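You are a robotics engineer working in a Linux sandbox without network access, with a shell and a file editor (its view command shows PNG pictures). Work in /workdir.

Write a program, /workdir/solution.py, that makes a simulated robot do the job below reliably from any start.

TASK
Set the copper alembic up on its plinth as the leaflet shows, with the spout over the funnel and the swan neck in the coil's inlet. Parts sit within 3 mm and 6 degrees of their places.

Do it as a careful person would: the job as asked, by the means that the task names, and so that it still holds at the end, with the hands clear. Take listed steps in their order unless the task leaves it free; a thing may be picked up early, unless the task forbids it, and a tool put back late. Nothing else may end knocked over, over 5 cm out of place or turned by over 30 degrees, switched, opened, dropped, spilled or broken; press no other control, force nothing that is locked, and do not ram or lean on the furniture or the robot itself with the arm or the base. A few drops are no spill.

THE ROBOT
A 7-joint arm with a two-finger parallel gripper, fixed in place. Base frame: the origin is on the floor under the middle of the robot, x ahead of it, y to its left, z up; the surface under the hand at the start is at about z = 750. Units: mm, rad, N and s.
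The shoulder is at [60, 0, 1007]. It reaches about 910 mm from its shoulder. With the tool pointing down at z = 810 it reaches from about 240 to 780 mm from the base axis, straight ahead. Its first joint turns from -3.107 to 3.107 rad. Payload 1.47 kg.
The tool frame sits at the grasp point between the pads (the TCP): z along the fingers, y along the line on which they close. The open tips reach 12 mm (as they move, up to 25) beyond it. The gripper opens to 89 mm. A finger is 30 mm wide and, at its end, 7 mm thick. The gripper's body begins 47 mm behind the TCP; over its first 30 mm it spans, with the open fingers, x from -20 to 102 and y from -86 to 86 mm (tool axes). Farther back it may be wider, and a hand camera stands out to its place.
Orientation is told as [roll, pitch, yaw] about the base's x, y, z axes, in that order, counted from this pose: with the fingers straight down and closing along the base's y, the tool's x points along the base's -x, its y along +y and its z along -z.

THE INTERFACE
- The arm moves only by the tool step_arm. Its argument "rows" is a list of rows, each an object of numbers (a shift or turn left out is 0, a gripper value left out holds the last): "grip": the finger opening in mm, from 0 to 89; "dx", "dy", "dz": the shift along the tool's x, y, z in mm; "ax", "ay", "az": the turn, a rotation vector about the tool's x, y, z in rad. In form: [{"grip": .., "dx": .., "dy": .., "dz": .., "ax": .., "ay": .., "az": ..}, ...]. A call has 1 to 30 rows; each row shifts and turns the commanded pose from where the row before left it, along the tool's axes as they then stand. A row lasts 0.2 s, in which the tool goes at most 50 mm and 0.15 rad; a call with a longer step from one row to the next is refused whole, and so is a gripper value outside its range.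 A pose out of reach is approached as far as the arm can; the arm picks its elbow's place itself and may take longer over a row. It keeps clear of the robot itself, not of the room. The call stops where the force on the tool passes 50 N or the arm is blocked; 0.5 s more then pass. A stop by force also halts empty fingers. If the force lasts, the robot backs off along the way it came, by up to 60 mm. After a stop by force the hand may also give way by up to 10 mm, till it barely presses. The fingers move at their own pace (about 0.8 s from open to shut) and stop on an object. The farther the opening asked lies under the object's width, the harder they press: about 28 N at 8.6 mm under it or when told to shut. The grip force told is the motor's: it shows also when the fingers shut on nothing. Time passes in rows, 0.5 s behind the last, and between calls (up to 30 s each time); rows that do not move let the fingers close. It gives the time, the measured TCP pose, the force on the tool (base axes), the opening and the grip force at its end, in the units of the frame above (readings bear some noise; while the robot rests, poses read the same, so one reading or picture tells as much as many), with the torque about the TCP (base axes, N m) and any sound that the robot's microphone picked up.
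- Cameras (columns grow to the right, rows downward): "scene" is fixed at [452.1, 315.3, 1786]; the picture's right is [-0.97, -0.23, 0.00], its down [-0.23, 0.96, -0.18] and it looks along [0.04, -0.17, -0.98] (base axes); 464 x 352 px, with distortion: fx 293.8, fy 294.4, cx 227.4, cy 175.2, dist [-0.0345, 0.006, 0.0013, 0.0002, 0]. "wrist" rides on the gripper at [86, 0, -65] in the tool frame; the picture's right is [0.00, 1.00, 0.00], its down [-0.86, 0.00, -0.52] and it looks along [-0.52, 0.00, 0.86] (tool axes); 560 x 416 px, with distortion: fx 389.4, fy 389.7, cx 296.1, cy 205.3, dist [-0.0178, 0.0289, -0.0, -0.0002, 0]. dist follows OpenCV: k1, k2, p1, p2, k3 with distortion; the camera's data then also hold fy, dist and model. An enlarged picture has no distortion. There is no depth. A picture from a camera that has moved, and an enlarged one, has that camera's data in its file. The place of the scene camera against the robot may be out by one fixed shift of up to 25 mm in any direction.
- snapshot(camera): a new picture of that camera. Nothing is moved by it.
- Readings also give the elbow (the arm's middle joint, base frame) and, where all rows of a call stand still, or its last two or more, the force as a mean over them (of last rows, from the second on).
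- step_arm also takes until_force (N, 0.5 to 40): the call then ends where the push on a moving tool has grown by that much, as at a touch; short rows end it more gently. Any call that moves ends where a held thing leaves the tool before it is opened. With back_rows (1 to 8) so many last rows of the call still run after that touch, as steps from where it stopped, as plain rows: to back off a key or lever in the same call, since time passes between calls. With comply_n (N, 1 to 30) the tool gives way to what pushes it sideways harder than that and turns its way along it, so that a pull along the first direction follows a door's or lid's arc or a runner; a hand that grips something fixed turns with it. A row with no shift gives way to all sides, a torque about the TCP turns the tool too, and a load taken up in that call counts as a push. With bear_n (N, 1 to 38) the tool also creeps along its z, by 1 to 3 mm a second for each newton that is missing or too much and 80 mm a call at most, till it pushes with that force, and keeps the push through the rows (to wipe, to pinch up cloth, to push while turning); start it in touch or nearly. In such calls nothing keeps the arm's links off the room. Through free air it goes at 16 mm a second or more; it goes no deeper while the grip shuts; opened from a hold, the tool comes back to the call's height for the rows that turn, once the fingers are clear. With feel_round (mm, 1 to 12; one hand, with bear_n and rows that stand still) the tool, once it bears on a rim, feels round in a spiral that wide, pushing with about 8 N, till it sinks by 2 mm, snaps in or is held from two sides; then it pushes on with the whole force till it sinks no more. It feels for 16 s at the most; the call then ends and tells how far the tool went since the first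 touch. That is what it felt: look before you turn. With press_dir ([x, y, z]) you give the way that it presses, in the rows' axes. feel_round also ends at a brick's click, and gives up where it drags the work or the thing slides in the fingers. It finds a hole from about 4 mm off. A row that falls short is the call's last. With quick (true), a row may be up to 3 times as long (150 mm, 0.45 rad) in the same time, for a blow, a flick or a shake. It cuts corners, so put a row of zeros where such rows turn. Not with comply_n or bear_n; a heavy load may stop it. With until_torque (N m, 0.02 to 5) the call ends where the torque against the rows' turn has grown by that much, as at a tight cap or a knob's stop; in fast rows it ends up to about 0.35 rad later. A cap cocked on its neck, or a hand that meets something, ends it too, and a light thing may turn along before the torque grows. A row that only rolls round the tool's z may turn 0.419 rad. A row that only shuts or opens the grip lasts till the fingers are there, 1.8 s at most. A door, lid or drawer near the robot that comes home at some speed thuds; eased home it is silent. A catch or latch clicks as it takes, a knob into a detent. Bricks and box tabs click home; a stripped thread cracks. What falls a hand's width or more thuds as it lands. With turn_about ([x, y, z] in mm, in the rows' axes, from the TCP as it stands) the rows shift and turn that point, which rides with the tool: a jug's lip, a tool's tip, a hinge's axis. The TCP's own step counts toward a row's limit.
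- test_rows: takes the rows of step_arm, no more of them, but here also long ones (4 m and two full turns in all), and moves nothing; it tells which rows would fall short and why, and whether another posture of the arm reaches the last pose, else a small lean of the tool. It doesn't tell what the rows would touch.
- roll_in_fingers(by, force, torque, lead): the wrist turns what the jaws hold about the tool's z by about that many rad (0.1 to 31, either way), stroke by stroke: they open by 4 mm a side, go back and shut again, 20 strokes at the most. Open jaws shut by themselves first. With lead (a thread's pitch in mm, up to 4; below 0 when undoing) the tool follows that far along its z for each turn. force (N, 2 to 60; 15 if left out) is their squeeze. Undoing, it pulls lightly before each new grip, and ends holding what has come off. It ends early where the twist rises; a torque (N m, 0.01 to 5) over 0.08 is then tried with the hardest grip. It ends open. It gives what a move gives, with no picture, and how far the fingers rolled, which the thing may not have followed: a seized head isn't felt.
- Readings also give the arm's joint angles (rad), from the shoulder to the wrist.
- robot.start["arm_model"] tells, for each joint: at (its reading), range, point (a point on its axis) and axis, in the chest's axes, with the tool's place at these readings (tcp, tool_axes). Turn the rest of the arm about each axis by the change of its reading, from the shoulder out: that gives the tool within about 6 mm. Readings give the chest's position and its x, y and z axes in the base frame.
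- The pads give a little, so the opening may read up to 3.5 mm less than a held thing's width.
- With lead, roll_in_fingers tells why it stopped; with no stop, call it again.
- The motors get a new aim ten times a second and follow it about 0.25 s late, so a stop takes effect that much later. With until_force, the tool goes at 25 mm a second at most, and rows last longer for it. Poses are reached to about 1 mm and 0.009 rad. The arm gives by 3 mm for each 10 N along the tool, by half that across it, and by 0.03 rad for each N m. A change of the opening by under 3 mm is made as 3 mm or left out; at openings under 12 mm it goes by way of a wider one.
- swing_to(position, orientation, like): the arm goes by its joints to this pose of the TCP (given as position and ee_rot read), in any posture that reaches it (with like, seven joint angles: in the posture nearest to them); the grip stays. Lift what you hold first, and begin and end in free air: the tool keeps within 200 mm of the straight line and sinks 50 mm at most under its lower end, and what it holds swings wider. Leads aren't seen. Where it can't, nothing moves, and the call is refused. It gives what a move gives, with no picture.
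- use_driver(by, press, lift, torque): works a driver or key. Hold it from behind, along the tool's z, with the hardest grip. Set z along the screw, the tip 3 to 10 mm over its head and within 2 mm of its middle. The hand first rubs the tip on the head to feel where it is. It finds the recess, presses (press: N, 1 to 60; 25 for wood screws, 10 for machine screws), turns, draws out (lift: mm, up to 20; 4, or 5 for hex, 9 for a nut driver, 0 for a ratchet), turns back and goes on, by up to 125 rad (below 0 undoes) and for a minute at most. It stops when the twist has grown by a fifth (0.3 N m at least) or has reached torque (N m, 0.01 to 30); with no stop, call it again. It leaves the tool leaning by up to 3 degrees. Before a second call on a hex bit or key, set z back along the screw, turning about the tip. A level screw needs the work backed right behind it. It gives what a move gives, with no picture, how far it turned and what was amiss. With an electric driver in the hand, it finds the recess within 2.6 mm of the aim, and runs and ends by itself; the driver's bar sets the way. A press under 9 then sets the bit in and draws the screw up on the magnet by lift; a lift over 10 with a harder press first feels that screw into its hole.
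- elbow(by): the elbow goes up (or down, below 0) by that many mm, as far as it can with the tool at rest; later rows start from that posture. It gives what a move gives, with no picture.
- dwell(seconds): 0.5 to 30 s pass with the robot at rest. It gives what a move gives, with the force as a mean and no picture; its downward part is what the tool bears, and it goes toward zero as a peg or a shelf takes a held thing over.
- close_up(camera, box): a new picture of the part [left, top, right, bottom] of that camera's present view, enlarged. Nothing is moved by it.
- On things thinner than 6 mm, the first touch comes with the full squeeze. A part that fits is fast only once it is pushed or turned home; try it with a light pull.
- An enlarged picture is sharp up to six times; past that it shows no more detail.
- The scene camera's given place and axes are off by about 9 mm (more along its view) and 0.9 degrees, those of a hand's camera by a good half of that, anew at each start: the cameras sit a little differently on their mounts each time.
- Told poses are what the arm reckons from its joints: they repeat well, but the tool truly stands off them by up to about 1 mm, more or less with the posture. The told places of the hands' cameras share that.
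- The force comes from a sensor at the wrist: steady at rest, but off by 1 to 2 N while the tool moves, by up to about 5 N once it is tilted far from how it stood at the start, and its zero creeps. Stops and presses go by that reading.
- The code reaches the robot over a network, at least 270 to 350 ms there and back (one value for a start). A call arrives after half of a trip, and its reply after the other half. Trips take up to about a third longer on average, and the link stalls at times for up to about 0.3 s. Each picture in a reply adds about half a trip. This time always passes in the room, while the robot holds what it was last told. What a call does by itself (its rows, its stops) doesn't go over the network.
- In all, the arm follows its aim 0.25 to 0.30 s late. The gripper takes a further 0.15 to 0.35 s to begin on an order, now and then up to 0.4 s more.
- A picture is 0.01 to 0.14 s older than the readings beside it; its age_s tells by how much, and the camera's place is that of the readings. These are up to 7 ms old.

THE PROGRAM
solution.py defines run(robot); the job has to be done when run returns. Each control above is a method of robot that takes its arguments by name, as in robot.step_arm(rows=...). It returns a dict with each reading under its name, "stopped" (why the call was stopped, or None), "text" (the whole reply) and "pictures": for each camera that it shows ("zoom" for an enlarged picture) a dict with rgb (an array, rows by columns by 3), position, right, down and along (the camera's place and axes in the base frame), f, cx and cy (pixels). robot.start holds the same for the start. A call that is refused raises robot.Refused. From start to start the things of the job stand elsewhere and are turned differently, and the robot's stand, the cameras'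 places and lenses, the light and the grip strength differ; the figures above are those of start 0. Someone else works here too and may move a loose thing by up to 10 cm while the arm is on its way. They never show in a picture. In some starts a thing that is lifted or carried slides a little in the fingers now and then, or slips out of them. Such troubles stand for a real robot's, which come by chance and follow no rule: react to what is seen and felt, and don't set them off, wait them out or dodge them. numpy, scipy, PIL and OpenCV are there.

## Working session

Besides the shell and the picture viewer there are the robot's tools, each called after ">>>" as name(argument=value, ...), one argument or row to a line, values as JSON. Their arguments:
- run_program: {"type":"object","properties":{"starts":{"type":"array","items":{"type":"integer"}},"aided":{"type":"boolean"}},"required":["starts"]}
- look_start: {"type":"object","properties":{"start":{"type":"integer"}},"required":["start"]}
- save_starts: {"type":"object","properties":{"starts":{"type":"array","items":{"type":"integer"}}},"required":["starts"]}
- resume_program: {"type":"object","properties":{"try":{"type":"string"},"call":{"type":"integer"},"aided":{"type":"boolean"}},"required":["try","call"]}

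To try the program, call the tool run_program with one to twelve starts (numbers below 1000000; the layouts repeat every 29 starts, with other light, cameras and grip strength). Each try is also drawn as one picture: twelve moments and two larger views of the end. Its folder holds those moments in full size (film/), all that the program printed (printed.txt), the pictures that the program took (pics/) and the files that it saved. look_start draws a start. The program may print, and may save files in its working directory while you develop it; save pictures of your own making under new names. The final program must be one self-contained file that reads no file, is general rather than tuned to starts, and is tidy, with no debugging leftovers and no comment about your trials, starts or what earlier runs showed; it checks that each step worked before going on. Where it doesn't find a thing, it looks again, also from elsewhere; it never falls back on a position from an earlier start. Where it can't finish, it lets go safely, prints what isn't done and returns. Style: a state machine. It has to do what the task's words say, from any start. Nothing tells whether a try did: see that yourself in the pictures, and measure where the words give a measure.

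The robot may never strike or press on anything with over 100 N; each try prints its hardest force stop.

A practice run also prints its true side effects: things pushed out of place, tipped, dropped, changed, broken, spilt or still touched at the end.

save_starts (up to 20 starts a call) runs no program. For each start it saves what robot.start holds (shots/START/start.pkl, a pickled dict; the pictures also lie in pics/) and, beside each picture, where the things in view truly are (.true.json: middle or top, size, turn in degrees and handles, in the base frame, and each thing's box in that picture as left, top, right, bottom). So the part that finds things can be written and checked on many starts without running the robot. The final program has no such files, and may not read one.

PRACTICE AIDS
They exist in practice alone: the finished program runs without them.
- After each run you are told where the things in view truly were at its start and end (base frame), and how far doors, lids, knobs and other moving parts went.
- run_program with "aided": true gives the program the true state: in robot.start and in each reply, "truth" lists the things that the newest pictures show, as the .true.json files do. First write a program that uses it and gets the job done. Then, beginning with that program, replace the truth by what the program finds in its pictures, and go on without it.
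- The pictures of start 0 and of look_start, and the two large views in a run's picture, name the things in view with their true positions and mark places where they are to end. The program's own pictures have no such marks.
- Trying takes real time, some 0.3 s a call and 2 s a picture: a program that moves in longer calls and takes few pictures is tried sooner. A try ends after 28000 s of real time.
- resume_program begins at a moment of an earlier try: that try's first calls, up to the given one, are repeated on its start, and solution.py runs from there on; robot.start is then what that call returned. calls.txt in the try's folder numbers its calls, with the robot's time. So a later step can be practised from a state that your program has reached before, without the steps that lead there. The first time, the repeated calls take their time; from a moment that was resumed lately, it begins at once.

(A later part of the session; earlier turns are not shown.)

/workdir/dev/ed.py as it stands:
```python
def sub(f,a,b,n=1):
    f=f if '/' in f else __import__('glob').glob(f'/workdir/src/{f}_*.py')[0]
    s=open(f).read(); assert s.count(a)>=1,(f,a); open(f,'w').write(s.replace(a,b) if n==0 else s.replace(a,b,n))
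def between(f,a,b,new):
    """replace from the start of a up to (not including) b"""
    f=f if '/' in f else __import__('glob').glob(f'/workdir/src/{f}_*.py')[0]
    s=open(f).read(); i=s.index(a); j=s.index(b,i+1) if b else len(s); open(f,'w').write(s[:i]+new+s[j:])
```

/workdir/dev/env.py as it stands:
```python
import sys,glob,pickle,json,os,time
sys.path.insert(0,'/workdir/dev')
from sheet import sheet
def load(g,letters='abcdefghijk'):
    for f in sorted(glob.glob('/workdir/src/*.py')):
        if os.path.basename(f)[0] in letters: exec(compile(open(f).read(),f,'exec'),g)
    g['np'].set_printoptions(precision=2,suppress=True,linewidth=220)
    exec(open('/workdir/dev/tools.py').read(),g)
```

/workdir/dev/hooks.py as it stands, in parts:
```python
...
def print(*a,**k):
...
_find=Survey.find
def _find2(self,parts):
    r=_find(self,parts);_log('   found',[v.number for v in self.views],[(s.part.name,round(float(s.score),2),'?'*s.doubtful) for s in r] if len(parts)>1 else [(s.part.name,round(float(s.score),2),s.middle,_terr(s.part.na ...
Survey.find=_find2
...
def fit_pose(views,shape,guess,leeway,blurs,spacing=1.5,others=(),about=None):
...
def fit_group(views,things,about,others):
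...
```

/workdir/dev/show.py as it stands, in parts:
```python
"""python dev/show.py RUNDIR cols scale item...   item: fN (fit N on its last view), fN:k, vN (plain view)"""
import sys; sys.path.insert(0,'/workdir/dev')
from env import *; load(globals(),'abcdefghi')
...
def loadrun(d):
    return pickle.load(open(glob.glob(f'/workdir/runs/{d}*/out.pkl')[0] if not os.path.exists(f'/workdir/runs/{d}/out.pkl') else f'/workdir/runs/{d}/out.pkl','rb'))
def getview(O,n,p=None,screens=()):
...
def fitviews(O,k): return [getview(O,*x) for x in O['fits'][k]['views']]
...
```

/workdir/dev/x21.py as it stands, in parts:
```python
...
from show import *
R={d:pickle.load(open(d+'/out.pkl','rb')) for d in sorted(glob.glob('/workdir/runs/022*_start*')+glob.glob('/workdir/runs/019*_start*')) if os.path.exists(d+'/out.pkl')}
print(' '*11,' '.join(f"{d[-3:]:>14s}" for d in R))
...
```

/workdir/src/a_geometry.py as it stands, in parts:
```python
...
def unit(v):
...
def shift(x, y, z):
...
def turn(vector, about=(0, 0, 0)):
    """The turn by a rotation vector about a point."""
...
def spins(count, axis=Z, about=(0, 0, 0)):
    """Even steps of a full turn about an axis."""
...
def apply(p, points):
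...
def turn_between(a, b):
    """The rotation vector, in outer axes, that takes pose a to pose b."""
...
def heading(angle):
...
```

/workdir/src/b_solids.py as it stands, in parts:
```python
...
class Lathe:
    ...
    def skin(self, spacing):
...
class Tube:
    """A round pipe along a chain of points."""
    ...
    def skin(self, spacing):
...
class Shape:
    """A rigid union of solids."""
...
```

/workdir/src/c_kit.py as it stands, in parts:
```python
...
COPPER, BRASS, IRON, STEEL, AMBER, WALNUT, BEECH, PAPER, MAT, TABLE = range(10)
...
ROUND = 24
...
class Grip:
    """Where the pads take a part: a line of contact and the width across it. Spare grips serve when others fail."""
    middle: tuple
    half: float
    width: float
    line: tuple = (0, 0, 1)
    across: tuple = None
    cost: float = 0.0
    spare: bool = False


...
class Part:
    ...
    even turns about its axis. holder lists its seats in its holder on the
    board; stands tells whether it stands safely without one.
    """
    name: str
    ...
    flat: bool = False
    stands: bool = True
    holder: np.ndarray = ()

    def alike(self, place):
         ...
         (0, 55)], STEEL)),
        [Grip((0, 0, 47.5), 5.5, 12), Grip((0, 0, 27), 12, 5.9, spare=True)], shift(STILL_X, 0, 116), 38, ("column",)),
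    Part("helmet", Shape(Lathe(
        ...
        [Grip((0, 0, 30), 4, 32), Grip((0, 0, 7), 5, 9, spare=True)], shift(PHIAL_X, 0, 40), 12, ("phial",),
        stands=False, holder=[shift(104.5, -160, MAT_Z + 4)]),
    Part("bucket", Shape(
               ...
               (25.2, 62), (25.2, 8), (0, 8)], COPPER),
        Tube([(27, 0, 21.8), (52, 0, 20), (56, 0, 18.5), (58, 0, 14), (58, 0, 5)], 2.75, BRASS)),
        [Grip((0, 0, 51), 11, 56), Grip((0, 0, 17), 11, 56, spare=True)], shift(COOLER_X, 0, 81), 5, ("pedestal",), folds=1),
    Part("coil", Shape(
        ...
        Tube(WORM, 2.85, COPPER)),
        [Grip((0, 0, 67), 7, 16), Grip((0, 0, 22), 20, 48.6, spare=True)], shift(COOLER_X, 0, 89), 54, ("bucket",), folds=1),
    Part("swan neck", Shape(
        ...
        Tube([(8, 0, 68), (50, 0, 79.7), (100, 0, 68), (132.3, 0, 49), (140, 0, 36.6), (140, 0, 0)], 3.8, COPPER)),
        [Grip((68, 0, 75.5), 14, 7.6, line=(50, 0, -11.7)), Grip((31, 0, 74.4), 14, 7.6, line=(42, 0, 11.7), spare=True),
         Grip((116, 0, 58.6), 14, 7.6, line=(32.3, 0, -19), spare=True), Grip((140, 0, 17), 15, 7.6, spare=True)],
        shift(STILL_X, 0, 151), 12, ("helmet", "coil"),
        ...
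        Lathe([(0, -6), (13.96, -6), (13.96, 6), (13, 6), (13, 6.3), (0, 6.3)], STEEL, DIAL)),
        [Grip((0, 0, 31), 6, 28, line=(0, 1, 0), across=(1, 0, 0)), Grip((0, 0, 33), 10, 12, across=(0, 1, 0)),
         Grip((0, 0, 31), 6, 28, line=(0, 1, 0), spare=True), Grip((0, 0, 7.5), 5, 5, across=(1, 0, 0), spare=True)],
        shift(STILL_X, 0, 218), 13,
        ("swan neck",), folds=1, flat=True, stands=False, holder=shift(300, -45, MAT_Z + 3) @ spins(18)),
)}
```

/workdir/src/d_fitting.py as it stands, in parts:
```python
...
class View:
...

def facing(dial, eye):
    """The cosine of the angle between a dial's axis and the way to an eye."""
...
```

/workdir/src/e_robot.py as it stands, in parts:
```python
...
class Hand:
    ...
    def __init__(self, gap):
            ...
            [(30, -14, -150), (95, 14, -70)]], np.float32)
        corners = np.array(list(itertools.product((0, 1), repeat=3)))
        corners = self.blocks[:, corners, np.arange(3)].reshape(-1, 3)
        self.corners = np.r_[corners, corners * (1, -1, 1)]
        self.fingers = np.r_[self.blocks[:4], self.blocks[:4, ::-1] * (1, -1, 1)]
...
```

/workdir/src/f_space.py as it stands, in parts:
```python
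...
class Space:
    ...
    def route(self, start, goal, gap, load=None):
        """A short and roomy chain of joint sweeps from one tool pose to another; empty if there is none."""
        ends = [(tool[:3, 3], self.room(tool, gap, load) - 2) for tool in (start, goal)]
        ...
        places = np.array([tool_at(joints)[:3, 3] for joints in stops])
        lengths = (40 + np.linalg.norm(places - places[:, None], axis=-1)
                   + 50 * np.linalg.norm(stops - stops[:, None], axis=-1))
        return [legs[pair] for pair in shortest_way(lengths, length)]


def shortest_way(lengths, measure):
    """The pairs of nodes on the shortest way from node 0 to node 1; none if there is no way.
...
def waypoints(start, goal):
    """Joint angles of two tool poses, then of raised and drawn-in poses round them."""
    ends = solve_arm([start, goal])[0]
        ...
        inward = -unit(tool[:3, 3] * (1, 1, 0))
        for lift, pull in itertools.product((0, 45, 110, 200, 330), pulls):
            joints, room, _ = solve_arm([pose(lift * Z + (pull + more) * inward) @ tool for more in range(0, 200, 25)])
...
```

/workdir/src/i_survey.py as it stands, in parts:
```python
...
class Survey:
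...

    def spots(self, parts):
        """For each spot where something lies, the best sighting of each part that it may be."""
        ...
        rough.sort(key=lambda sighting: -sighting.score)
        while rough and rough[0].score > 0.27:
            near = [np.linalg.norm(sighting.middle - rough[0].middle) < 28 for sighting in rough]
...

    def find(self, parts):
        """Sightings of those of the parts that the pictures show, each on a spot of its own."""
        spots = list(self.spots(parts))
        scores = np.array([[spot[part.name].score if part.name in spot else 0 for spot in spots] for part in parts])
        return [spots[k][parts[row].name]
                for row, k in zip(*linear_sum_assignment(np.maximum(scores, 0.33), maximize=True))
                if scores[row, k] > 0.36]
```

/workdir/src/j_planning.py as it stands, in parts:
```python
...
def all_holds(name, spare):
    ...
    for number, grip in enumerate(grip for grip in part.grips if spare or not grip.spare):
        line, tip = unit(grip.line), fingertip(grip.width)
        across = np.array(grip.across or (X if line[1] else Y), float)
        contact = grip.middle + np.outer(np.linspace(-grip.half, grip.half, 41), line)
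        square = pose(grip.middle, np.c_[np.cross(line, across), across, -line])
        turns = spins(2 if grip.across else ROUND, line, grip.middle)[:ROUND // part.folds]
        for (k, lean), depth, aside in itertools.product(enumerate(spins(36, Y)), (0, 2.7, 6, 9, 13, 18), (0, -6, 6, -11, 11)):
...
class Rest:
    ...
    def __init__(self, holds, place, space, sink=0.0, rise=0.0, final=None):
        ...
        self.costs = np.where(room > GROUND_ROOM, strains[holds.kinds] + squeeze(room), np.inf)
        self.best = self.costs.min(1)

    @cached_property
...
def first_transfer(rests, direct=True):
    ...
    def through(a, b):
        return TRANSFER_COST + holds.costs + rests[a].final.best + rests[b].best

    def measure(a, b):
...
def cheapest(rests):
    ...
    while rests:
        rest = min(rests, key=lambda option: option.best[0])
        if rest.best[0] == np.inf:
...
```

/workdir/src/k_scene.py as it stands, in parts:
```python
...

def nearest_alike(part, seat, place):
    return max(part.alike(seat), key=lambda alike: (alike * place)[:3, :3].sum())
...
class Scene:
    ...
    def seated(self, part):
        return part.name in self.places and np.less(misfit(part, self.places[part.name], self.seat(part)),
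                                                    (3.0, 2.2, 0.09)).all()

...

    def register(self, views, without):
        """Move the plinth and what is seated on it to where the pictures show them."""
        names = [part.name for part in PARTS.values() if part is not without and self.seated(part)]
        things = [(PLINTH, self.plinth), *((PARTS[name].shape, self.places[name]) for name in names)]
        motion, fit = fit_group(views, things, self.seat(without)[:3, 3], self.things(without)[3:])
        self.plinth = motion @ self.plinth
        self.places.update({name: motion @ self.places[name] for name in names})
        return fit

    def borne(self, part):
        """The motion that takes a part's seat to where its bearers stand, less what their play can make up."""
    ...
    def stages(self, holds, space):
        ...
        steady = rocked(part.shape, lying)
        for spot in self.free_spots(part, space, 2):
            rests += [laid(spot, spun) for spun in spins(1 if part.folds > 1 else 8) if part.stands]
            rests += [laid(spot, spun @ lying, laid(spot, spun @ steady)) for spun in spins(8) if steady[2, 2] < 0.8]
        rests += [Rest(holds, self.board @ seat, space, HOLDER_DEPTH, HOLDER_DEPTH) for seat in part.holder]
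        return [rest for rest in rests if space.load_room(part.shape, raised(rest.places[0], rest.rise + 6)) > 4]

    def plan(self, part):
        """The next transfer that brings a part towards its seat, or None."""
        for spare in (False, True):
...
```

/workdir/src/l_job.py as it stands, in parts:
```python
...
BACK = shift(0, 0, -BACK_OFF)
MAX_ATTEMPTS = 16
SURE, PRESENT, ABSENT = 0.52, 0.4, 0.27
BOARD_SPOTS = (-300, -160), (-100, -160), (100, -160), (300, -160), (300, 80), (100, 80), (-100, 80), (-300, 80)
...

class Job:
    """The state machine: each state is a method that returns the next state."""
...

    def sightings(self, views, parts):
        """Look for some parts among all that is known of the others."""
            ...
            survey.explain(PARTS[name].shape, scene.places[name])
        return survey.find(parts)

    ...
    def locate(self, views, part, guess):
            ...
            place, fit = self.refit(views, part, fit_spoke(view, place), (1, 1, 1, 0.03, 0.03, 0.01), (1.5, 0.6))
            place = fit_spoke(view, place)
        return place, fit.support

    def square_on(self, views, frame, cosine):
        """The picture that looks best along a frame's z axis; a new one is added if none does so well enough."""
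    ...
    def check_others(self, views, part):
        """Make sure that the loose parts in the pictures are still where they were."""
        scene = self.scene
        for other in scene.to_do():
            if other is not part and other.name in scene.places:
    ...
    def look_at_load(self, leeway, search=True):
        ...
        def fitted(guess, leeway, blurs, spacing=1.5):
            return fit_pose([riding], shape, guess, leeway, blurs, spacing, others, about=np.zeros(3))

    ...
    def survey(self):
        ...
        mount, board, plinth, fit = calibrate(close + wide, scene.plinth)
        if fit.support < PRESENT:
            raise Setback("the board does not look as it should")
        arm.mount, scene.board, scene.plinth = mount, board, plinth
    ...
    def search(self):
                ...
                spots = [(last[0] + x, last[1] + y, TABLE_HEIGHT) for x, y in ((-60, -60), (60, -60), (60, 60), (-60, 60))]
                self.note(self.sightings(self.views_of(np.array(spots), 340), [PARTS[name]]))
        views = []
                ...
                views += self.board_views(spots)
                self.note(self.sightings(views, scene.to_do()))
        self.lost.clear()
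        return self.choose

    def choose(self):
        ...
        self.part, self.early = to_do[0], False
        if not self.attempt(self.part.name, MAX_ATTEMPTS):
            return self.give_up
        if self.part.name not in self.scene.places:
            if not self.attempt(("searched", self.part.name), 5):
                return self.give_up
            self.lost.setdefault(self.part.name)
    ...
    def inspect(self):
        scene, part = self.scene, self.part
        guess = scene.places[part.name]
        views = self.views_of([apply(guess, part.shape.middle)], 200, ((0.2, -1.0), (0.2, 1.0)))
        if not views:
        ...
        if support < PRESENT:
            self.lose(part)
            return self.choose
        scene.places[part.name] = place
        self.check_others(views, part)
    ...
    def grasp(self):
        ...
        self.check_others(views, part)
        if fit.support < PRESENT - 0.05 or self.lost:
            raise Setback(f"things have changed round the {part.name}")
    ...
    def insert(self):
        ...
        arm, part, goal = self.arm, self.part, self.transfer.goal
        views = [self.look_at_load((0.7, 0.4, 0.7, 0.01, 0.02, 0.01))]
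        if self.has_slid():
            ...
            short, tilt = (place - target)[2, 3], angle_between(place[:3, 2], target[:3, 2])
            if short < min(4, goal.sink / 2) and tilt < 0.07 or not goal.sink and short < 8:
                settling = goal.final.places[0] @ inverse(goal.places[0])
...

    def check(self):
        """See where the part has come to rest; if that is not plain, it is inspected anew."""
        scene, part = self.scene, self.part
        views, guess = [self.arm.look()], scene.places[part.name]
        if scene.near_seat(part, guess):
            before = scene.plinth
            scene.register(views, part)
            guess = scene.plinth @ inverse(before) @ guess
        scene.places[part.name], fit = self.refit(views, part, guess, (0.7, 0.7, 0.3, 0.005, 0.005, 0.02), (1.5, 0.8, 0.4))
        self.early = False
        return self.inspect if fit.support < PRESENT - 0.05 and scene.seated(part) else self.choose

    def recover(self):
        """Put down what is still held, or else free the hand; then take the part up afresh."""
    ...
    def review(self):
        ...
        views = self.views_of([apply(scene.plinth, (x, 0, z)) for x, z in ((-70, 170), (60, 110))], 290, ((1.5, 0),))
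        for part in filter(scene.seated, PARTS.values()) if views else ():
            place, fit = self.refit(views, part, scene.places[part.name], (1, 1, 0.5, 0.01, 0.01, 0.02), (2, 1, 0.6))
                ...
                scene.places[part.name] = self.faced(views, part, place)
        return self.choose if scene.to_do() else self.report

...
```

```bash
cd /workdir && cat > dev/x22.py <<'EOF'
import sys,re; sys.path.insert(0,'/workdir/dev')
from show import *
SPOUT=Shape(PARTS['bucket'].shape.solids[1])
ROD=Tube([(31,0,21.5),(52,0,20),(56,0,18.5)],1.2,BRASS).skin(1.5)
def streak(v,places,rod,mix,apart):
    tones=np.log(sample(v.tones,v.project([apply(t,rod) for t in places])))@mix
    return (tones-np.maximum(np.roll(tones,apart,0),np.roll(tones,-apart,0))).mean(1)
def scan(views,place):
    places=place@spins(180)
    s=sum(np.maximum(0,streak(v,places,ROD,np.array([0,1,-1.]),6))*np.ravel([edginess(v,SPOUT,t,np.zeros((1,3))) for t in places])**2 for v in views)
    k=s.argmax(); rest=np.roll(s,-k)[8:-8].max()
    return (2*k+180)%360-180,s[k],rest
for d in sorted(glob.glob('/workdir/runs/022*_start*')+glob.glob('/workdir/runs/01[89]*_start*')):
    if not os.path.exists(d+'/out.pkl'): continue
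    O=pickle.load(open(d+'/out.pkl','rb'));out=[]
    for k,f in enumerate(O['fits']):
        if f['name']=='bucket' and ('locate' in f['chain'] or 'check' in f['chain'] or 'grasp' in f['chain'][:2]) and len(out)<3:
            t=time.time();a,s,r=scan(fitviews(O,k),f['place'])
            out.append(f"{a:4d} {s:.3f}/{r:.3f}")
    if out: print(d[-12:],' | '.join(out))
EOF
python dev/x22.py; cat src/b_solids.py | sed -n 95,210p; cat src/a_geometry.py | sed -n 20,94p
```

```text
s/018_start1    0 0.214/0.032 |    0 0.212/0.023 |    0 0.204/0.007
s/018_start2    0 0.284/0.011 |    0 0.145/0.000 |    0 0.185/0.010
s/018_start6    0 0.152/0.000 |    0 0.145/0.033 |    0 0.117/0.035
019_start209    0 0.154/0.000 |    0 0.145/0.022 |    0 0.141/0.022
019_start217    0 0.288/0.001 |    0 0.216/0.020 |    0 0.244/0.025
019_start218    0 0.161/0.020 |  -24 0.003/0.003 |   10 0.001/0.000
019_start226    0 0.140/0.001 |    2 0.074/0.011 |    0 0.124/0.014
019_start229    0 0.441/0.017 |    0 0.229/0.013 |    0 0.099/0.009
022_start206    0 0.201/0.001 |    0 0.086/0.007 |    0 0.159/0.017
022_start210    0 0.147/0.000 |    2 0.040/0.000 |    0 0.111/0.017
022_start216    0 0.170/0.013 |    0 0.178/0.025 |    0 0.214/0.029
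022_start221    0 0.324/0.032 |    0 0.213/0.024 |    0 0.200/0.004
022_start222    0 0.248/0.023 |    0 0.128/0.029 |    0 0.065/0.030
022_start228    0 0.158/0.023 |    0 0.198/0.007 |    0 0.172/0.007
022_start230  -56 0.168/0.043 |  -50 0.040/0.015 |  -50 0.027/0.005

    def stations(self, spacing):
        sides = np.diff(self.path, axis=0)
        marks = np.r_[0, np.cumsum(np.linalg.norm(sides, axis=1))]
        at = spaced(marks[-1], spacing) * marks[-1]
        k = np.searchsorted(marks, at) - 1
        return self.path[k] + (at - marks[k])[:, None] * unit(sides)[k], unit(sides)[k]

    @cached_property
    def table(self):
        low, high = self.path.min(0) - self.radius - 3, self.path.max(0) + self.radius + 3
        grid = np.stack(np.meshgrid(*(np.arange(a, b, self.CELL) for a, b in zip(low, high)),
                                    indexing="ij"), -1)
        return low, (cKDTree(self.stations(1.0)[0]).query(grid)[0] - self.radius).astype(np.float32)

    def distance(self, points):
        low, table = self.table
        cell = (points - low) / self.CELL
        kept = np.clip(cell, 0, np.array(table.shape) - 1)
        i, j, k = np.moveaxis((kept + 0.5).astype(int), -1, 0)
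        return table[i, j, k] + 0.3 + self.CELL * np.linalg.norm(cell - kept, axis=-1)

    def skin(self, spacing):
        centres, along = self.stations(spacing)
        u = unit(np.cross(along, (0.3, 0.9, 0.2)))
        v = np.cross(along, u)
        return np.vstack([centres + self.radius * (np.cos(a) * u + np.sin(a) * v)
                          for a in np.arange(6) * np.pi / 3])

    def edges(self, eye, spacing):
        centres, along = self.stations(spacing)
        aside = self.radius * unit(np.cross(along, eye - centres))
        return np.vstack([edge_rows(centres + sign * aside, along, OUTLINE) for sign in (-1, 1)])


class Box:
    """A block between two corners."""

    def __init__(self, low, high, colour=None, frame=np.eye(4)):
        self.half, self.colour = np.abs(np.subtract(high, low)) / 2, colour
        self.frame = frame @ pose(np.add(low, high) / 2)

    def distance(self, points):
        out = np.abs(apply(inverse(self.frame), points)) - self.half
        a, b, c = np.moveaxis(out, -1, 0)
        return (np.sqrt(np.maximum(a, 0) ** 2 + np.maximum(b, 0) ** 2 + np.maximum(c, 0) ** 2)
                + np.minimum(np.maximum(np.maximum(a, b), c), 0))

    def skin(self, spacing):
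        ticks = [np.linspace(-h, h, int(np.ceil(2 * h / spacing)) + 1) for h in self.half]
        grid = np.stack(np.meshgrid(*ticks), -1).reshape(-1, 3)
        return apply(self.frame, grid[(np.abs(grid) > self.half - 1e-6).any(1)])

    def edges(self, eye, spacing):
        eye, rows = apply(inverse(self.frame), eye), []
        for k, a, b in itertools.product(range(3), (-1, 1), (-1, 1)):
            i, j = (k + 1) % 3, (k + 2) % 3
            seen = int(a * eye[i] > self.half[i]) + int(b * eye[j] > self.half[j])
            if seen:
                shares = spaced(2 * self.half[k], spacing)
                points = np.tile(self.half, (len(shares), 1))
                points[:, i] *= a
                points[:, j] *= b
                points[:, k] *= 2 * shares - 1
                rows.append(edge_rows(apply(self.frame, points), self.frame[:3, k],
                                      OUTLINE if seen == 1 else CREASE))
        return np.vstack(rows) if rows else np.empty((0, 7))


class Shape:
    """A rigid union of solids."""

    def __init__(self, *solids, halo=-0.3, grain=4.0):
        self.solids, self.halo, self.grain = solids, halo, grain

    @cached_property
    def skin(self):
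        return np.vstack([solid.skin(self.grain) for solid in self.solids])

    @cached_property
    def fine_skin(self):
        return np.vstack([solid.skin(0.6 * self.grain) for solid in self.solids])

    @cached_property
    def middle(self):
        return (self.skin.min(0) + self.skin.max(0)) / 2

    @cached_property
    def radius(self):
        return np.linalg.norm(self.skin - self.middle, axis=1).max()

    def distance(self, points):
        return np.min([solid.distance(points) for solid in self.solids], axis=0)

    def hides(self, points, eye):
        """Which points lie behind the shape, grown by its halo, seen from the eye."""
        rays = unit(eye - points)
        nearest = np.einsum("ij,ij->i", self.middle - points, rays)
        chord = (self.radius + self.halo) ** 2 - ((self.middle - points) ** 2).sum(1) + nearest ** 2
        chord = np.sqrt(np.maximum(chord, 0))
        at = np.maximum(nearest - chord, 0.6)
        end = np.minimum(nearest + chord, np.linalg.norm(eye - points, axis=1))
        hidden, live = np.zeros(len(points), bool), np.flatnonzero(at < end)
        ahead = 0.9 * np.arange(6)
        while len(live):
            gap = self.distance(points[live, None] + (at[live, None] + ahead)[..., None] * rays[live, None])
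            hidden[live] = (gap < self.halo).any(1)
            at[live] += ahead[-1] + np.maximum(0.9, 0.7 * (gap[:, -1] - self.halo))
            live = live[~hidden[live] & (at[live] < end[live])]
        return hidden

    def edges(self, eye, spacing):
        rows = np.vstack([solid.edges(eye, spacing) for solid in self.solids])
        rows = rows[rows[:, 6] > 0]
        rows = rows[self.distance(rows[:, :3]) > -0.4]
        return rows[~self.hides(rows[:, :3], eye)]


def unit(v):
    v = np.asarray(v, float)
    return v / np.maximum(np.linalg.norm(v, axis=-1, keepdims=True), 1e-12)


def pose(place=(0, 0, 0), axes=np.eye(3)):
    matrix = np.eye(4)
    matrix[:3, :3], matrix[:3, 3] = axes, place
    return matrix


def shift(x, y, z):
    return pose((x, y, z))


def raised(p, height):
    return shift(0, 0, height) @ p


def turn(vector, about=(0, 0, 0)):
    """The turn by a rotation vector about a point."""
    axes = cv2.Rodrigues(np.asarray(vector, float))[0]
    return pose(about - axes @ about, axes)


def spins(count, axis=Z, about=(0, 0, 0)):
    """Even steps of a full turn about an axis."""
    return np.array([turn(2 * np.pi * k / count * axis, about) for k in range(count)])


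def inverse(p):
    return pose(-p[:3, :3].T @ p[:3, 3], p[:3, :3].T)


def apply(p, points):
    return np.asarray(points, float) @ p[:3, :3].T + p[:3, 3]


def nudge(step, about=(0, 0, 0)):
    """The motion by three shifts and a rotation vector."""
    return pose(step[:3]) @ turn(step[3:6], about)


def turn_between(a, b):
    """The rotation vector, in outer axes, that takes pose a to pose b."""
    return Rotation.from_matrix(b[:3, :3] @ a[:3, :3].T).as_rotvec()


def angle_between(a, b):
    return float(np.arccos(np.clip(unit(a) @ unit(b), -1, 1)))


def aligning(a, b):
    """The shortest rotation vector that takes direction a to direction b."""
    axis = np.cross(a, b)
    if np.linalg.norm(axis) < 1e-9:
        axis = np.cross(a, X if abs(a[0]) < 0.9 else Y)
    return unit(axis) * angle_between(a, b)


def heading(angle):
    return np.array([np.cos(angle), np.sin(angle), 0.0])


def blend(a, b, share):
    axes = turn(share * turn_between(a, b))[:3, :3] @ a[:3, :3]
    return pose(a[:3, 3] + share * (b[:3, 3] - a[:3, 3]), axes)


def spaced(length, spacing):
    """Fractions that split a length into even pieces, at their middles."""
    count = max(1, round(length / spacing))
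    return (np.arange(count) + 0.5) / count
```

```bash
cd /workdir && cp -r src /tmp/src_022 && cat > /tmp/e10.py <<'EOF'
import sys; sys.path.insert(0,'/workdir/dev')
from ed import *
# kit
sub('c','''DIAL =''','''SPOUT = Shape(Tube([(27, 0, 21.8), (52, 0, 20), (56, 0, 18.5), (58, 0, 14), (58, 0, 5)], 2.75, BRASS))
DIAL =''')
sub('c','''    """Where the pads take a part: a line of contact and the width across it. Spare grips serve when others fail."""
''','''    """Where the pads take a part: a line of contact and the width across it.

    The pads can close from as many sides as are given, counted from across. Spare grips serve when others fail.
    """
''')
sub('c','''    across: tuple = None
''','''    across: tuple = (0, 1, 0)
    sides: int = ROUND
''')
sub('c','''    board; stands tells whether it stands safely without one.
''','''    board; stands tells whether it stands safely without one. A faint part
    mirrors what is round it, so that its edges show less.
''')
sub('c','''    stands: bool = True
''','''    stands: bool = True
    faint: bool = False
''')
sub('c','''shift(STILL_X, 0, 116), 38, ("column",)),''','''shift(STILL_X, 0, 116), 38, ("column",),
        faint=True),''')
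sub('c','''stands=False, holder=[shift(104.5''','''stands=False, faint=True, holder=[shift(104.5''')
sub('c','''        Tube([(27, 0, 21.8), (52, 0, 20), (56, 0, 18.5), (58, 0, 14), (58, 0, 5)], 2.75, BRASS)),
        [Grip((0, 0, 51), 11, 56), Grip((0, 0, 17), 11, 56, spare=True)], shift(COOLER_X, 0, 81), 5, ("pedestal",), folds=1),''',
'''        *SPOUT.solids),
        [Grip((0, 0, 51), 11, 56, across=heading(np.pi / 12), sides=12), Grip((0, 0, 51), 11, 56, spare=True),
         Grip((0, 0, 17), 11, 56, spare=True)], shift(COOLER_X, 0, 81), 5, ("pedestal",), folds=1),''')
sub('c','''        [Grip((0, 0, 67), 7, 16), Grip((0, 0, 22), 20, 48.6, spare=True)], shift(COOLER_X, 0, 89), 54, ("bucket",), folds=1),''',
'''        [Grip((0, 0, 67), 7, 16, across=heading(np.pi / 8), sides=8), Grip((0, 0, 67), 7, 16, spare=True),
         Grip((0, 0, 22), 20, 48.6, spare=True)], shift(COOLER_X, 0, 89), 54, ("bucket",), folds=1, faint=True),''')
sub('c','''[Grip((68, 0, 75.5), 14, 7.6, line=(50, 0, -11.7)), Grip((31, 0, 74.4), 14, 7.6, line=(42, 0, 11.7), spare=True),
''','''[Grip((52, 0, 77.7), 14, 7.6, line=(1, 0, 0)), Grip((80, 0, 72.7), 14, 7.6, line=(50, 0, -11.7), spare=True),
''')
sub('c','''        [Grip((0, 0, 31), 6, 28, line=(0, 1, 0), across=(1, 0, 0)), Grip((0, 0, 33), 10, 12, across=(0, 1, 0)),
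         Grip((0, 0, 31), 6, 28, line=(0, 1, 0), spare=True), Grip((0, 0, 7.5), 5, 5, across=(1, 0, 0), spare=True)],
        shift(STILL_X, 0, 218), 13,
        ("swan neck",), folds=1, flat=True, stands=False, holder=shift(300, -45, MAT_Z + 3) @ spins(18)),''',
'''        [Grip((0, 0, 31), 6, 28, line=Y, across=X, sides=2), Grip((0, 0, 33), 10, 12, sides=2),
         Grip((0, 0, 31), 6, 28, line=Y, across=X, spare=True), Grip((0, 0, 7.5), 5, 5, across=X, sides=2, spare=True)],
        shift(STILL_X, 0, 218), 13, ("swan neck",),
        folds=1, flat=True, stands=False, faint=True, holder=shift(300, -45, MAT_Z + 3) @ spins(18)),''')
sub('j','''        line, tip = unit(grip.line), fingertip(grip.width)
        across = np.array(grip.across or (X if line[1] else Y), float)
''','''        line, across, tip = unit(grip.line), unit(grip.across), fingertip(grip.width)
''')
sub('j','spins(2 if grip.across else ROUND, line','spins(grip.sides, line')
# unsteady rests cost more
sub('j','''        self.best = self.costs.min(1)
''','''        self.best, self.risk = self.costs.min(1), 1.5 * np.linalg.norm(turn_between(place, self.final.places[0]))
''')
sub('j','''rests[a].final.best + rests[b].best
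''','''rests[a].final.best + rests[b].best + rests[b].risk
''')
sub('j','key=lambda option: option.best[0])','key=lambda option: option.best[0] + option.risk)')
# ground margin for the body
sub('e','''        corners = np.array(list(itertools.product((0, 1), repeat=3)))
        corners = self.blocks[:, corners, np.arange(3)].reshape(-1, 3)
''','''        grown = self.blocks + np.outer(np.arange(len(self.blocks)) > 2, (-3, 3))[..., None]
        corners = grown[:, list(itertools.product((0, 1), repeat=3)), np.arange(3)].reshape(-1, 3)
''')
# spout
sub('d','''def facing(''','''def fit_spout(views, place):
    """Turn the bucket about its axis till its spout lies on a yellow streak between two edges."""
    places, scores = place @ spins(180), 0
    for view in views:
        pixels = view.project([apply(turned, SPOUT.solids[0].stations(1.5)[0][3:20]) for turned in places])
        yellow = np.log(sample(view.tones, pixels)) @ (0, 1, -1)
        streak = (yellow - np.maximum(np.roll(yellow, 6, 0), np.roll(yellow, -6, 0))).mean(1)
        edges = np.hstack([edginess(view, SPOUT, turned, np.zeros((1, 3))) for turned in places])
        scores += np.maximum(streak, 0) * edges ** 2
    return places[scores.argmax()]


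def facing(''')
# scene
sub('k','''(3.0, 2.2, 0.09)''','''(3.0, 2.2, 0.08)''')
between('k','    def register(','    def borne(','''    def register(self, views, without):
        """Move the plinth and all that is on it to where the pictures show it and the seated parts."""
        things = [(PLINTH, self.plinth), *((part.shape, self.places[part.name]) for part in PARTS.values()
                                           if part is not without and self.seated(part))]
        motion = fit_group(views, things, self.seat(without)[:3, 3], self.things(without)[3:])[0]
        self.places.update({name: motion @ place for name, place in self.places.items() if self.near_seat(PARTS[name], place)})
        self.plinth = motion @ self.plinth

''')
sub('k','''def nearest_alike(''','''def tipped(shape):
    """Turns about the rim of a round shape's foot from which it safely falls back upright."""
    foot = shape.skin[shape.skin[:, 2] < 0.3, 0].max()
    return [turn(0.55 * np.arctan2(foot, 1.1 * shape.skin[:, 2].mean()) * spun[:3, 1], foot * spun[:3, 0]) for spun in spins(8)]


def nearest_alike(''')
between('k','''        for spot in self.free_spots(part, space, 2):''','''        rests += [Rest(holds, self.board @ seat''','''        for spot in self.free_spots(part, space, 2):
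            upright = [laid(spot, spun) for spun in spins(1 if part.folds > 1 else 8) if part.stands]
            rests += upright
            if steady[2, 2] < 0.8:
                rests += [laid(spot, spun @ lying, laid(spot, spun @ steady)) for spun in spins(8)]
                rests += [Rest(holds, settled(self.board, part.shape, rest.places[0] @ tip), space, final=rest)
                          for rest in upright if part.folds > 1 for tip in tipped(part.shape)]
''')
# routes
sub('f','''        lengths = (40 + np.linalg.norm(places - places[:, None], axis=-1)
                   + 50 * np.linalg.norm(stops - stops[:, None], axis=-1))
''','''        lengths = (40 + np.linalg.norm(places - places[:, None], axis=-1)
                   + (110 if load else 50) * np.linalg.norm(stops - stops[:, None], axis=-1))
        if load:
            heights = np.maximum(0, places[:, 2] - self.board[2, 3] - 50)
            lengths *= 1 + (heights + heights[:, None]) / 200
''')
sub('f','''"""A short and roomy chain of joint sweeps from one tool pose to another; empty if there is none."""''','''"""A short and roomy chain of joint sweeps between two tool poses, low if a load rides along; empty if there is none."""''')
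sub('f','''then of raised and drawn-in poses round them."""''','''then of raised, lowered and drawn-in poses round them."""''')
sub('f','''        for lift, pull in itertools.product((0, 45, 110, 200, 330), pulls):''','''        low = min(start[2, 3], goal[2, 3]) - tool[2, 3]
        lifts = [*np.arange(low + 15, -50, 70), 0, 45, 110, 200, 330]
        for lift, pull in itertools.product(lifts, pulls):''')
# finder
sub('i','''    def spots(self, parts):''','''    def spots(self, parts, strictness):''')
sub('i','rough[0].score > 0.27:','rough[0].score > 0.27 * strictness:')
sub('i','''    def find(self, parts):''','''    def find(self, parts, strictness):''')
sub('i','self.spots(parts))','self.spots(parts, strictness))')
sub('i','''np.maximum(scores, 0.33), maximize=True))
                if scores[row, k] > 0.36]''','''np.maximum(scores, 0.33 * strictness), maximize=True))
                if scores[row, k] > 0.36 * strictness]''')
# job
sub('l','''    def sightings(self, views, parts):''','''    def sightings(self, views, parts, strictness=1.0):''')
sub('l','survey.find(parts)','survey.find(parts, strictness)')
sub('l','''        scene = self.scene
        for name, last in list(self.lost.items()):''','''        scene, strictness = self.scene, max(0.7, 1 - 0.12 * self.attempts["searched", self.part.name])
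        for name, last in list(self.lost.items()):''')
sub('l','''np.array(spots), 340), [PARTS[name]]))''','''np.array(spots), 340), [PARTS[name]], strictness))''')
sub('l','''self.note(self.sightings(views, scene.to_do()))''','''self.note(self.sightings(views, scene.to_do(), strictness))''')
sub('l','''        self.lost.clear()
        return self.choose
''','''        self.attempts.update(("searched", name) for name in self.lost)
        self.lost.clear()
        return self.choose
''')
sub('l','''        if not self.attempt(self.part.name, MAX_ATTEMPTS):
            return self.give_up
        if self.part.name not in self.scene.places:
            if not self.attempt(("searched", self.part.name), 5):
''','''        if self.part.name not in self.scene.places:
            if self.attempts["searched", self.part.name] > 3:
''')
sub('l','''            place = fit_spoke(view, place)
''','''            place = fit_spoke(view, place)
        if part.name == "bucket" and fit.support > ABSENT:
            place, fit = self.refit(views, part, fit_spout(views, place), (1, 1, 1, 0.03, 0.03, 0.03), (1.5, 0.6))
''')
between('l','''        guess = scene.places[part.name]
        views = self.views_of([apply(guess''','''            self.lose(part)
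            return self.choose
        scene.places[part.name] = place''','''        if not self.attempt(part.name, MAX_ATTEMPTS):
            return self.give_up
        views = self.views_of([apply(scene.places[part.name], part.shape.middle)], 200, ((0.2, -1.0), (0.2, 1.0)))
        if not views:
            raise Setback(f"there is no view of the {part.name}")
        on_seat = scene.near_seat(part, scene.places[part.name])
        if on_seat:
            scene.register(views, part)
        guess = scene.places[part.name]
        place, support = self.locate(views, part, guess)
        if not on_seat and (support < SURE or part.name in self.doubtful):
            self.doubtful.discard(part.name)
            for seen in self.sightings(views, [part], 0.8):
                place, support = max((place, support), self.locate(views, part, seen.place), key=lambda found: found[1])
        if support < least_support(part):
''')
sub('l','''class Job:''','''def least_support(part):
    """The share of a part's edges that close pictures show at the least where it truly is."""
    return 0.32 if part.faint else 0.4


class Job:''')
sub('l','''fit.support < PRESENT - 0.05 or self.lost''','''fit.support < least_support(part) - 0.05 or self.lost''')
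sub('l','''MAX_ATTEMPTS = 16
SURE, PRESENT, ABSENT = 0.52, 0.4, 0.27''','''MAX_ATTEMPTS = 20
PLAIN, SURE, ABSENT = 0.58, 0.52, 0.27''')
sub('l','''        if fit.support < PRESENT:
            raise Setback("the board''','''        if fit.support < 0.4:
            raise Setback("the board''')
between('l','''    def check(self):''','''    def recover(''','''    def check(self):
        """See where the part has come to rest; on its seat it is inspected too, unless one picture makes all plain."""
        scene, part, views = self.scene, self.part, [self.arm.look()]
        if scene.near_seat(part, scene.places[part.name]):
            scene.register(views, part)
        scene.places[part.name], fit = self.refit(views, part, scene.places[part.name],
                                                  (0.7, 0.7, 0.3, 0.005, 0.005, 0.02), (1.5, 0.8, 0.4))
        self.early = False
        return self.inspect if scene.seated(part) and (part.folds == 1 or fit.support < PLAIN) else self.choose

''')
between('l','''        for part in filter(scene.seated, PARTS.values()) if views else ():''','''        return self.choose if scene.to_do() else self.report''','''        bearing = set()
        for part in filter(scene.seated, reversed(PARTS.values())):
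            fit = self.refit(views, part, scene.places[part.name], (1, 1, 0.5, 0.01, 0.01, 0.02), (2, 1, 0.6))[1]
            if part.name in bearing or fit.count > 100 and fit.support > ABSENT:
                bearing.update(part.bearers)
            elif fit.count > 100 and self.attempt(("missed", part.name), 2):
                self.lose(part)
''')
sub('l','short < min(4, goal.sink / 2)','short < min(6, goal.sink / 2)')
# in-hand pivot
sub('l','''            return fit_pose([riding], shape, guess, leeway, blurs, spacing, others, about=np.zeros(3))''','''            return fit_pose([riding], shape, guess, leeway, blurs, spacing, others, about=(fingertip(arm.gap) - 9) * Z)''')
sub('l','''self.look_at_load((0.7, 0.4, 0.7, 0.01, 0.02, 0.01))]''','''self.look_at_load((0.8, 0.4, 0.8, 0.01, 0.07 if part.name == "swan neck" else 0.025, 0.01))]''')
sub('/workdir/dev/hooks.py','def _find2(self,parts):\n    r=_find(self,parts)','def _find2(self,parts,st):\n    r=_find(self,parts,st)')
EOF
python /tmp/e10.py && python dev/build.py abcdefghijkl dev/hooks.py && grep -n "PRESENT" src/*.py; grep -n "\.find(" dev/t_find.py dev/tf.sh dev/t_dbg.py; cat dev/t_fallen.py; (OMP_NUM_THREADS=1 timeout 560 python dev/t_plan.py 0 1 2 3 4 5 6 7 8 9 10 11 12 13 14 > /tmp/p1.txt 2>&1 & OMP_NUM_THREADS=1 timeout 560 python dev/t_plan.py 15 16 17 18 19 20 21 22 23 24 25 26 27 28 > /tmp/p2.txt 2>&1; wait; cat /tmp/p1.txt /tmp/p2.txt | sed 's/|burn 4[^|]*//;s/|siev 4[^|]*//')
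```

```text
dev/t_find.py:19:    P=S.find(list(PARTS.values()));second=[x.part.name[:4] for x in P if x.doubtful];P={x.part.name:x.place for x in P};line=[]
"""python dev/t_fallen.py SEED COUNT [part...]: can a fallen part be brought to its seat?"""
import sys; sys.path.insert(0,'/workdir/dev')
from env import *; load(globals(),'abcdefghijk')
L=pickle.load(open('dev/layouts.pkl','rb'))
rng=np.random.default_rng(int(sys.argv[1]));N=int(sys.argv[2]);names=[n for n in PARTS if n[:4] in sys.argv[3:]] or list(PARTS)
def lean(t): return int(round(np.degrees(angle_between(t[:3,2],-Z))))
def diag(S,part):
    h=all_holds(part.name,True);r=S.source(h)
    while True:
        c=h.costs+r.best;k=c.argmin()
        if c[k]==np.inf: return ' no hold'
        if h.confirm(k) and r.confirm(k): return f" hold w{h.widths[k]:.0f}"
cases=[]
for n in names:
    part=PARTS[n]
    for i in range(N):
        k=int(rng.integers(29));board,places=L[k]
        S=Scene(board,board);S.places=dict(places);S.leaflet=board@shift(150,200,TABLE_Z);S=S.when_due(part)
        src=apply(inverse(board),places[n][:3,3]);sp=S.space(part)
        for _ in range(200):
            tilt=rng.choice([np.pi/2]*4+[np.pi]*(n[:4] in 'colu buck boil pede')+[0] if part.stands else [np.pi/2,-np.pi/2]+[np.pi]*(not part.flat))
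            t=rocked(part.shape,turn(rng.uniform(0,6.3)*Z)@turn(tilt*X)@turn((0 if part.flat else rng.uniform(0,6.3))*Z))
            u=rng.uniform(0,1);spot=apply(board,(src*(1-u)+part.seat[:3,3]*u+rng.normal(0,45,3))*(1,1,0))
            pl=settled(board,part.shape,pose(spot-apply(t,part.shape.middle))@t)
            loc=apply(inverse(board),spot);m=apply(inverse(board)@pl,part.shape.skin)
            on=(np.abs(m[:,:2])<(140,50)).all(1)
            if loc[1]>-235 and abs(loc[0])<410 and not 0<on.mean()<.7 and part.shape.distance(apply(inverse(pl),sp.cloud[len(sp.rim):])).min()>-.5: break
        S.places[n]=pl;line=[];t0=time.time();ok=False
        for it in range(5):
            t=S.plan(part)
            if t is None and (b:=S.blocker(part)) and (e:=S.plan_ahead(b)): S.places[b.name]=e.target;line.append('aside '+b.name);continue
            if t is None: line.append('NONE'+diag(S,part));break
            S.places[n]=t.goal.final.places[0] if t.goal.final is not t.goal else t.target;line.append(f"{t.cost:.1f} w{t.width:.0f} {lean(t.source@t.hold)}>{lean(t.target@t.hold)}")
            if S.seated(part): ok=True;break
        print('ok  ' if ok else 'FAIL',n[:4],f"L{k} x{board[0,3]:.0f}",loc[:2].round(),f"z{m[:,2].min():.0f} tilt{np.degrees(angle_between(pl[:3,2],Z)):.0f} {time.time()-t0:.0f}s",'|'.join(line),flush=True)
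        if not ok: cases.append((k,n,pl));pickle.dump(cases,open(f'/tmp/fallen_{sys.argv[1]}.pkl','wb'))
0 653 24s [15s {'ther': 10.7}]|ther 10.7 w28 19>70 holder|ther 4.2 w28 10>10
1 554 24s [13s {}]|ther 4.8 w28 20>20
2 752 24s [12s {'helm': inf, 'ther': 20.7}]|EARLY|helm 8.3 w57 30>30 mat|ther 20.7 w28 2>2 mat|ther 14.9 w28 20>70 holder|ther 8.8 w28 0>0 holder|ther 4.3 w28 20>20
3 604 17s [11s {'ther': 10.8}]|burn 5.2 w40 30>30|ther 10.8 w28 32>60 holder|ther 4.1 w28 0>0
4 703 16s [6s {'ther': 10.9}]|helm 4.7 w57 25>40|ther 10.9 w28 20>70 holder|ther 4.4 w28 10>10
5 553 22s [10s {'ther': 10.3}]|ther 10.3 w28 30>60 holder|ther 4.1 w28 10>10
6 605 23s [9s {'helm': 9.7, 'ther': 10.6}]|helm 9.7 w57 13>17 mat|helm 4.6 w57 32>90|ther 10.6 w28 29>60 holder|ther 4.1 w28 0>0
7 703 16s [8s {'ther': 10.8}]|helm 5.0 w57 35>50|ther 10.8 w28 29>60 holder|ther 4.3 w28 10>10
8 604 18s [8s {'ther': 17.4}]|ther 17.4 w28 40>40 mat|ther 10.2 w28 30>60 holder|ther 4.1 w28 0>0
9 603 21s [6s {'ther': 10.7}]|ther 10.7 w28 30>60 holder|ther 4.1 w28 0>0
10 603 20s [9s {'ther': 10.3}]|ther 10.3 w28 20>70 holder|ther 4.1 w28 0>0
11 553 17s [8s {'ther': 11.8}]|ther 11.8 w28 10>80 holder|ther 4.1 w28 10>10
12 603 28s [10s {'ther': 16.3}]|funn 5.1 w32 2>70|ther 16.3 w28 2>2 mat|ther 10.1 w28 30>60 holder|ther 4.1 w28 0>0
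13 553 22s [10s {'ther': 16.9}]|EARLY|ther 10.9 w28 50>40 holder|ther 4.1 w28 10>10
14 604 35s [14s {'helm': 9.5, 'ther': 10.9}]|helm 9.5 w57 26>26 mat|helm 4.6 w57 42>80|ther 10.9 w28 21>70 holder|ther 4.1 w28 0>0
15 704 27s [15s {'helm': 6.2, 'ther': 10.2}]|helm 6.2 w18 70>70|ther 10.2 w28 29>60 holder|ther 4.3 w28 10>10
16 653 18s [9s {'ther': 10.8}]|ther 10.8 w28 30>60 holder|ther 4.1 w28 0>0
17 603 20s [10s {'ther': 16.4}]|ther 16.4 w28 0>0 mat|ther 10.2 w28 30>60 holder|ther 4.1 w28 0>0
18 604 22s [7s {'ther': 10.3}]|funn 5.4 w32 32>40|ther 10.3 w28 32>60 holder|ther 4.1 w28 0>0
19 603 15s [8s {}]|ther 4.4 w28 30>30
20 554 29s [11s {'ther': 10.7}]|ther 10.7 w28 30>60 holder|ther 4.1 w28 10>10
21 653 15s [6s {'ther': 10.4}]|burn 5.4 w40 27>50|ther 10.4 w28 30>60 holder|ther 4.2 w28 10>10
22 654 31s [13s {'ther': 10.2}]|ther 10.2 w28 30>60 holder|ther 4.1 w28 0>0
23 462 16s [7s {'ther': 10.6}]|ther 10.6 w28 30>60 holder|ther 4.1 w28 0>0
24 703 12s [5s {'ther': 10.6}]|ther 10.6 w28 30>60 holder|ther 4.3 w28 10>10
25 653 18s [8s {'funn': 6.1, 'ther': 16.1}]|funn 6.1 w32 4>70|ther 16.1 w28 3>3 mat|ther 10.1 w28 30>60 holder|ther 4.1 w28 0>0
26 603 23s [11s {'colu': 9.3, 'ther': 11.2}]|colu 9.3 w49 30>30 mat|ther 11.2 w28 32>70 holder|ther 4.1 w28 0>0
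27 391 23s [13s {'ther': 16.5}]|ther 16.5 w28 1>1 mat|ther 10.2 w28 30>60 holder|ther 4.1 w28 10>10
28 654 22s [9s {'ther': 16.3}]|ther 16.3 w28 0>0 mat|ther 10.1 w28 30>60 holder|ther 4.2 w28 0>0
```

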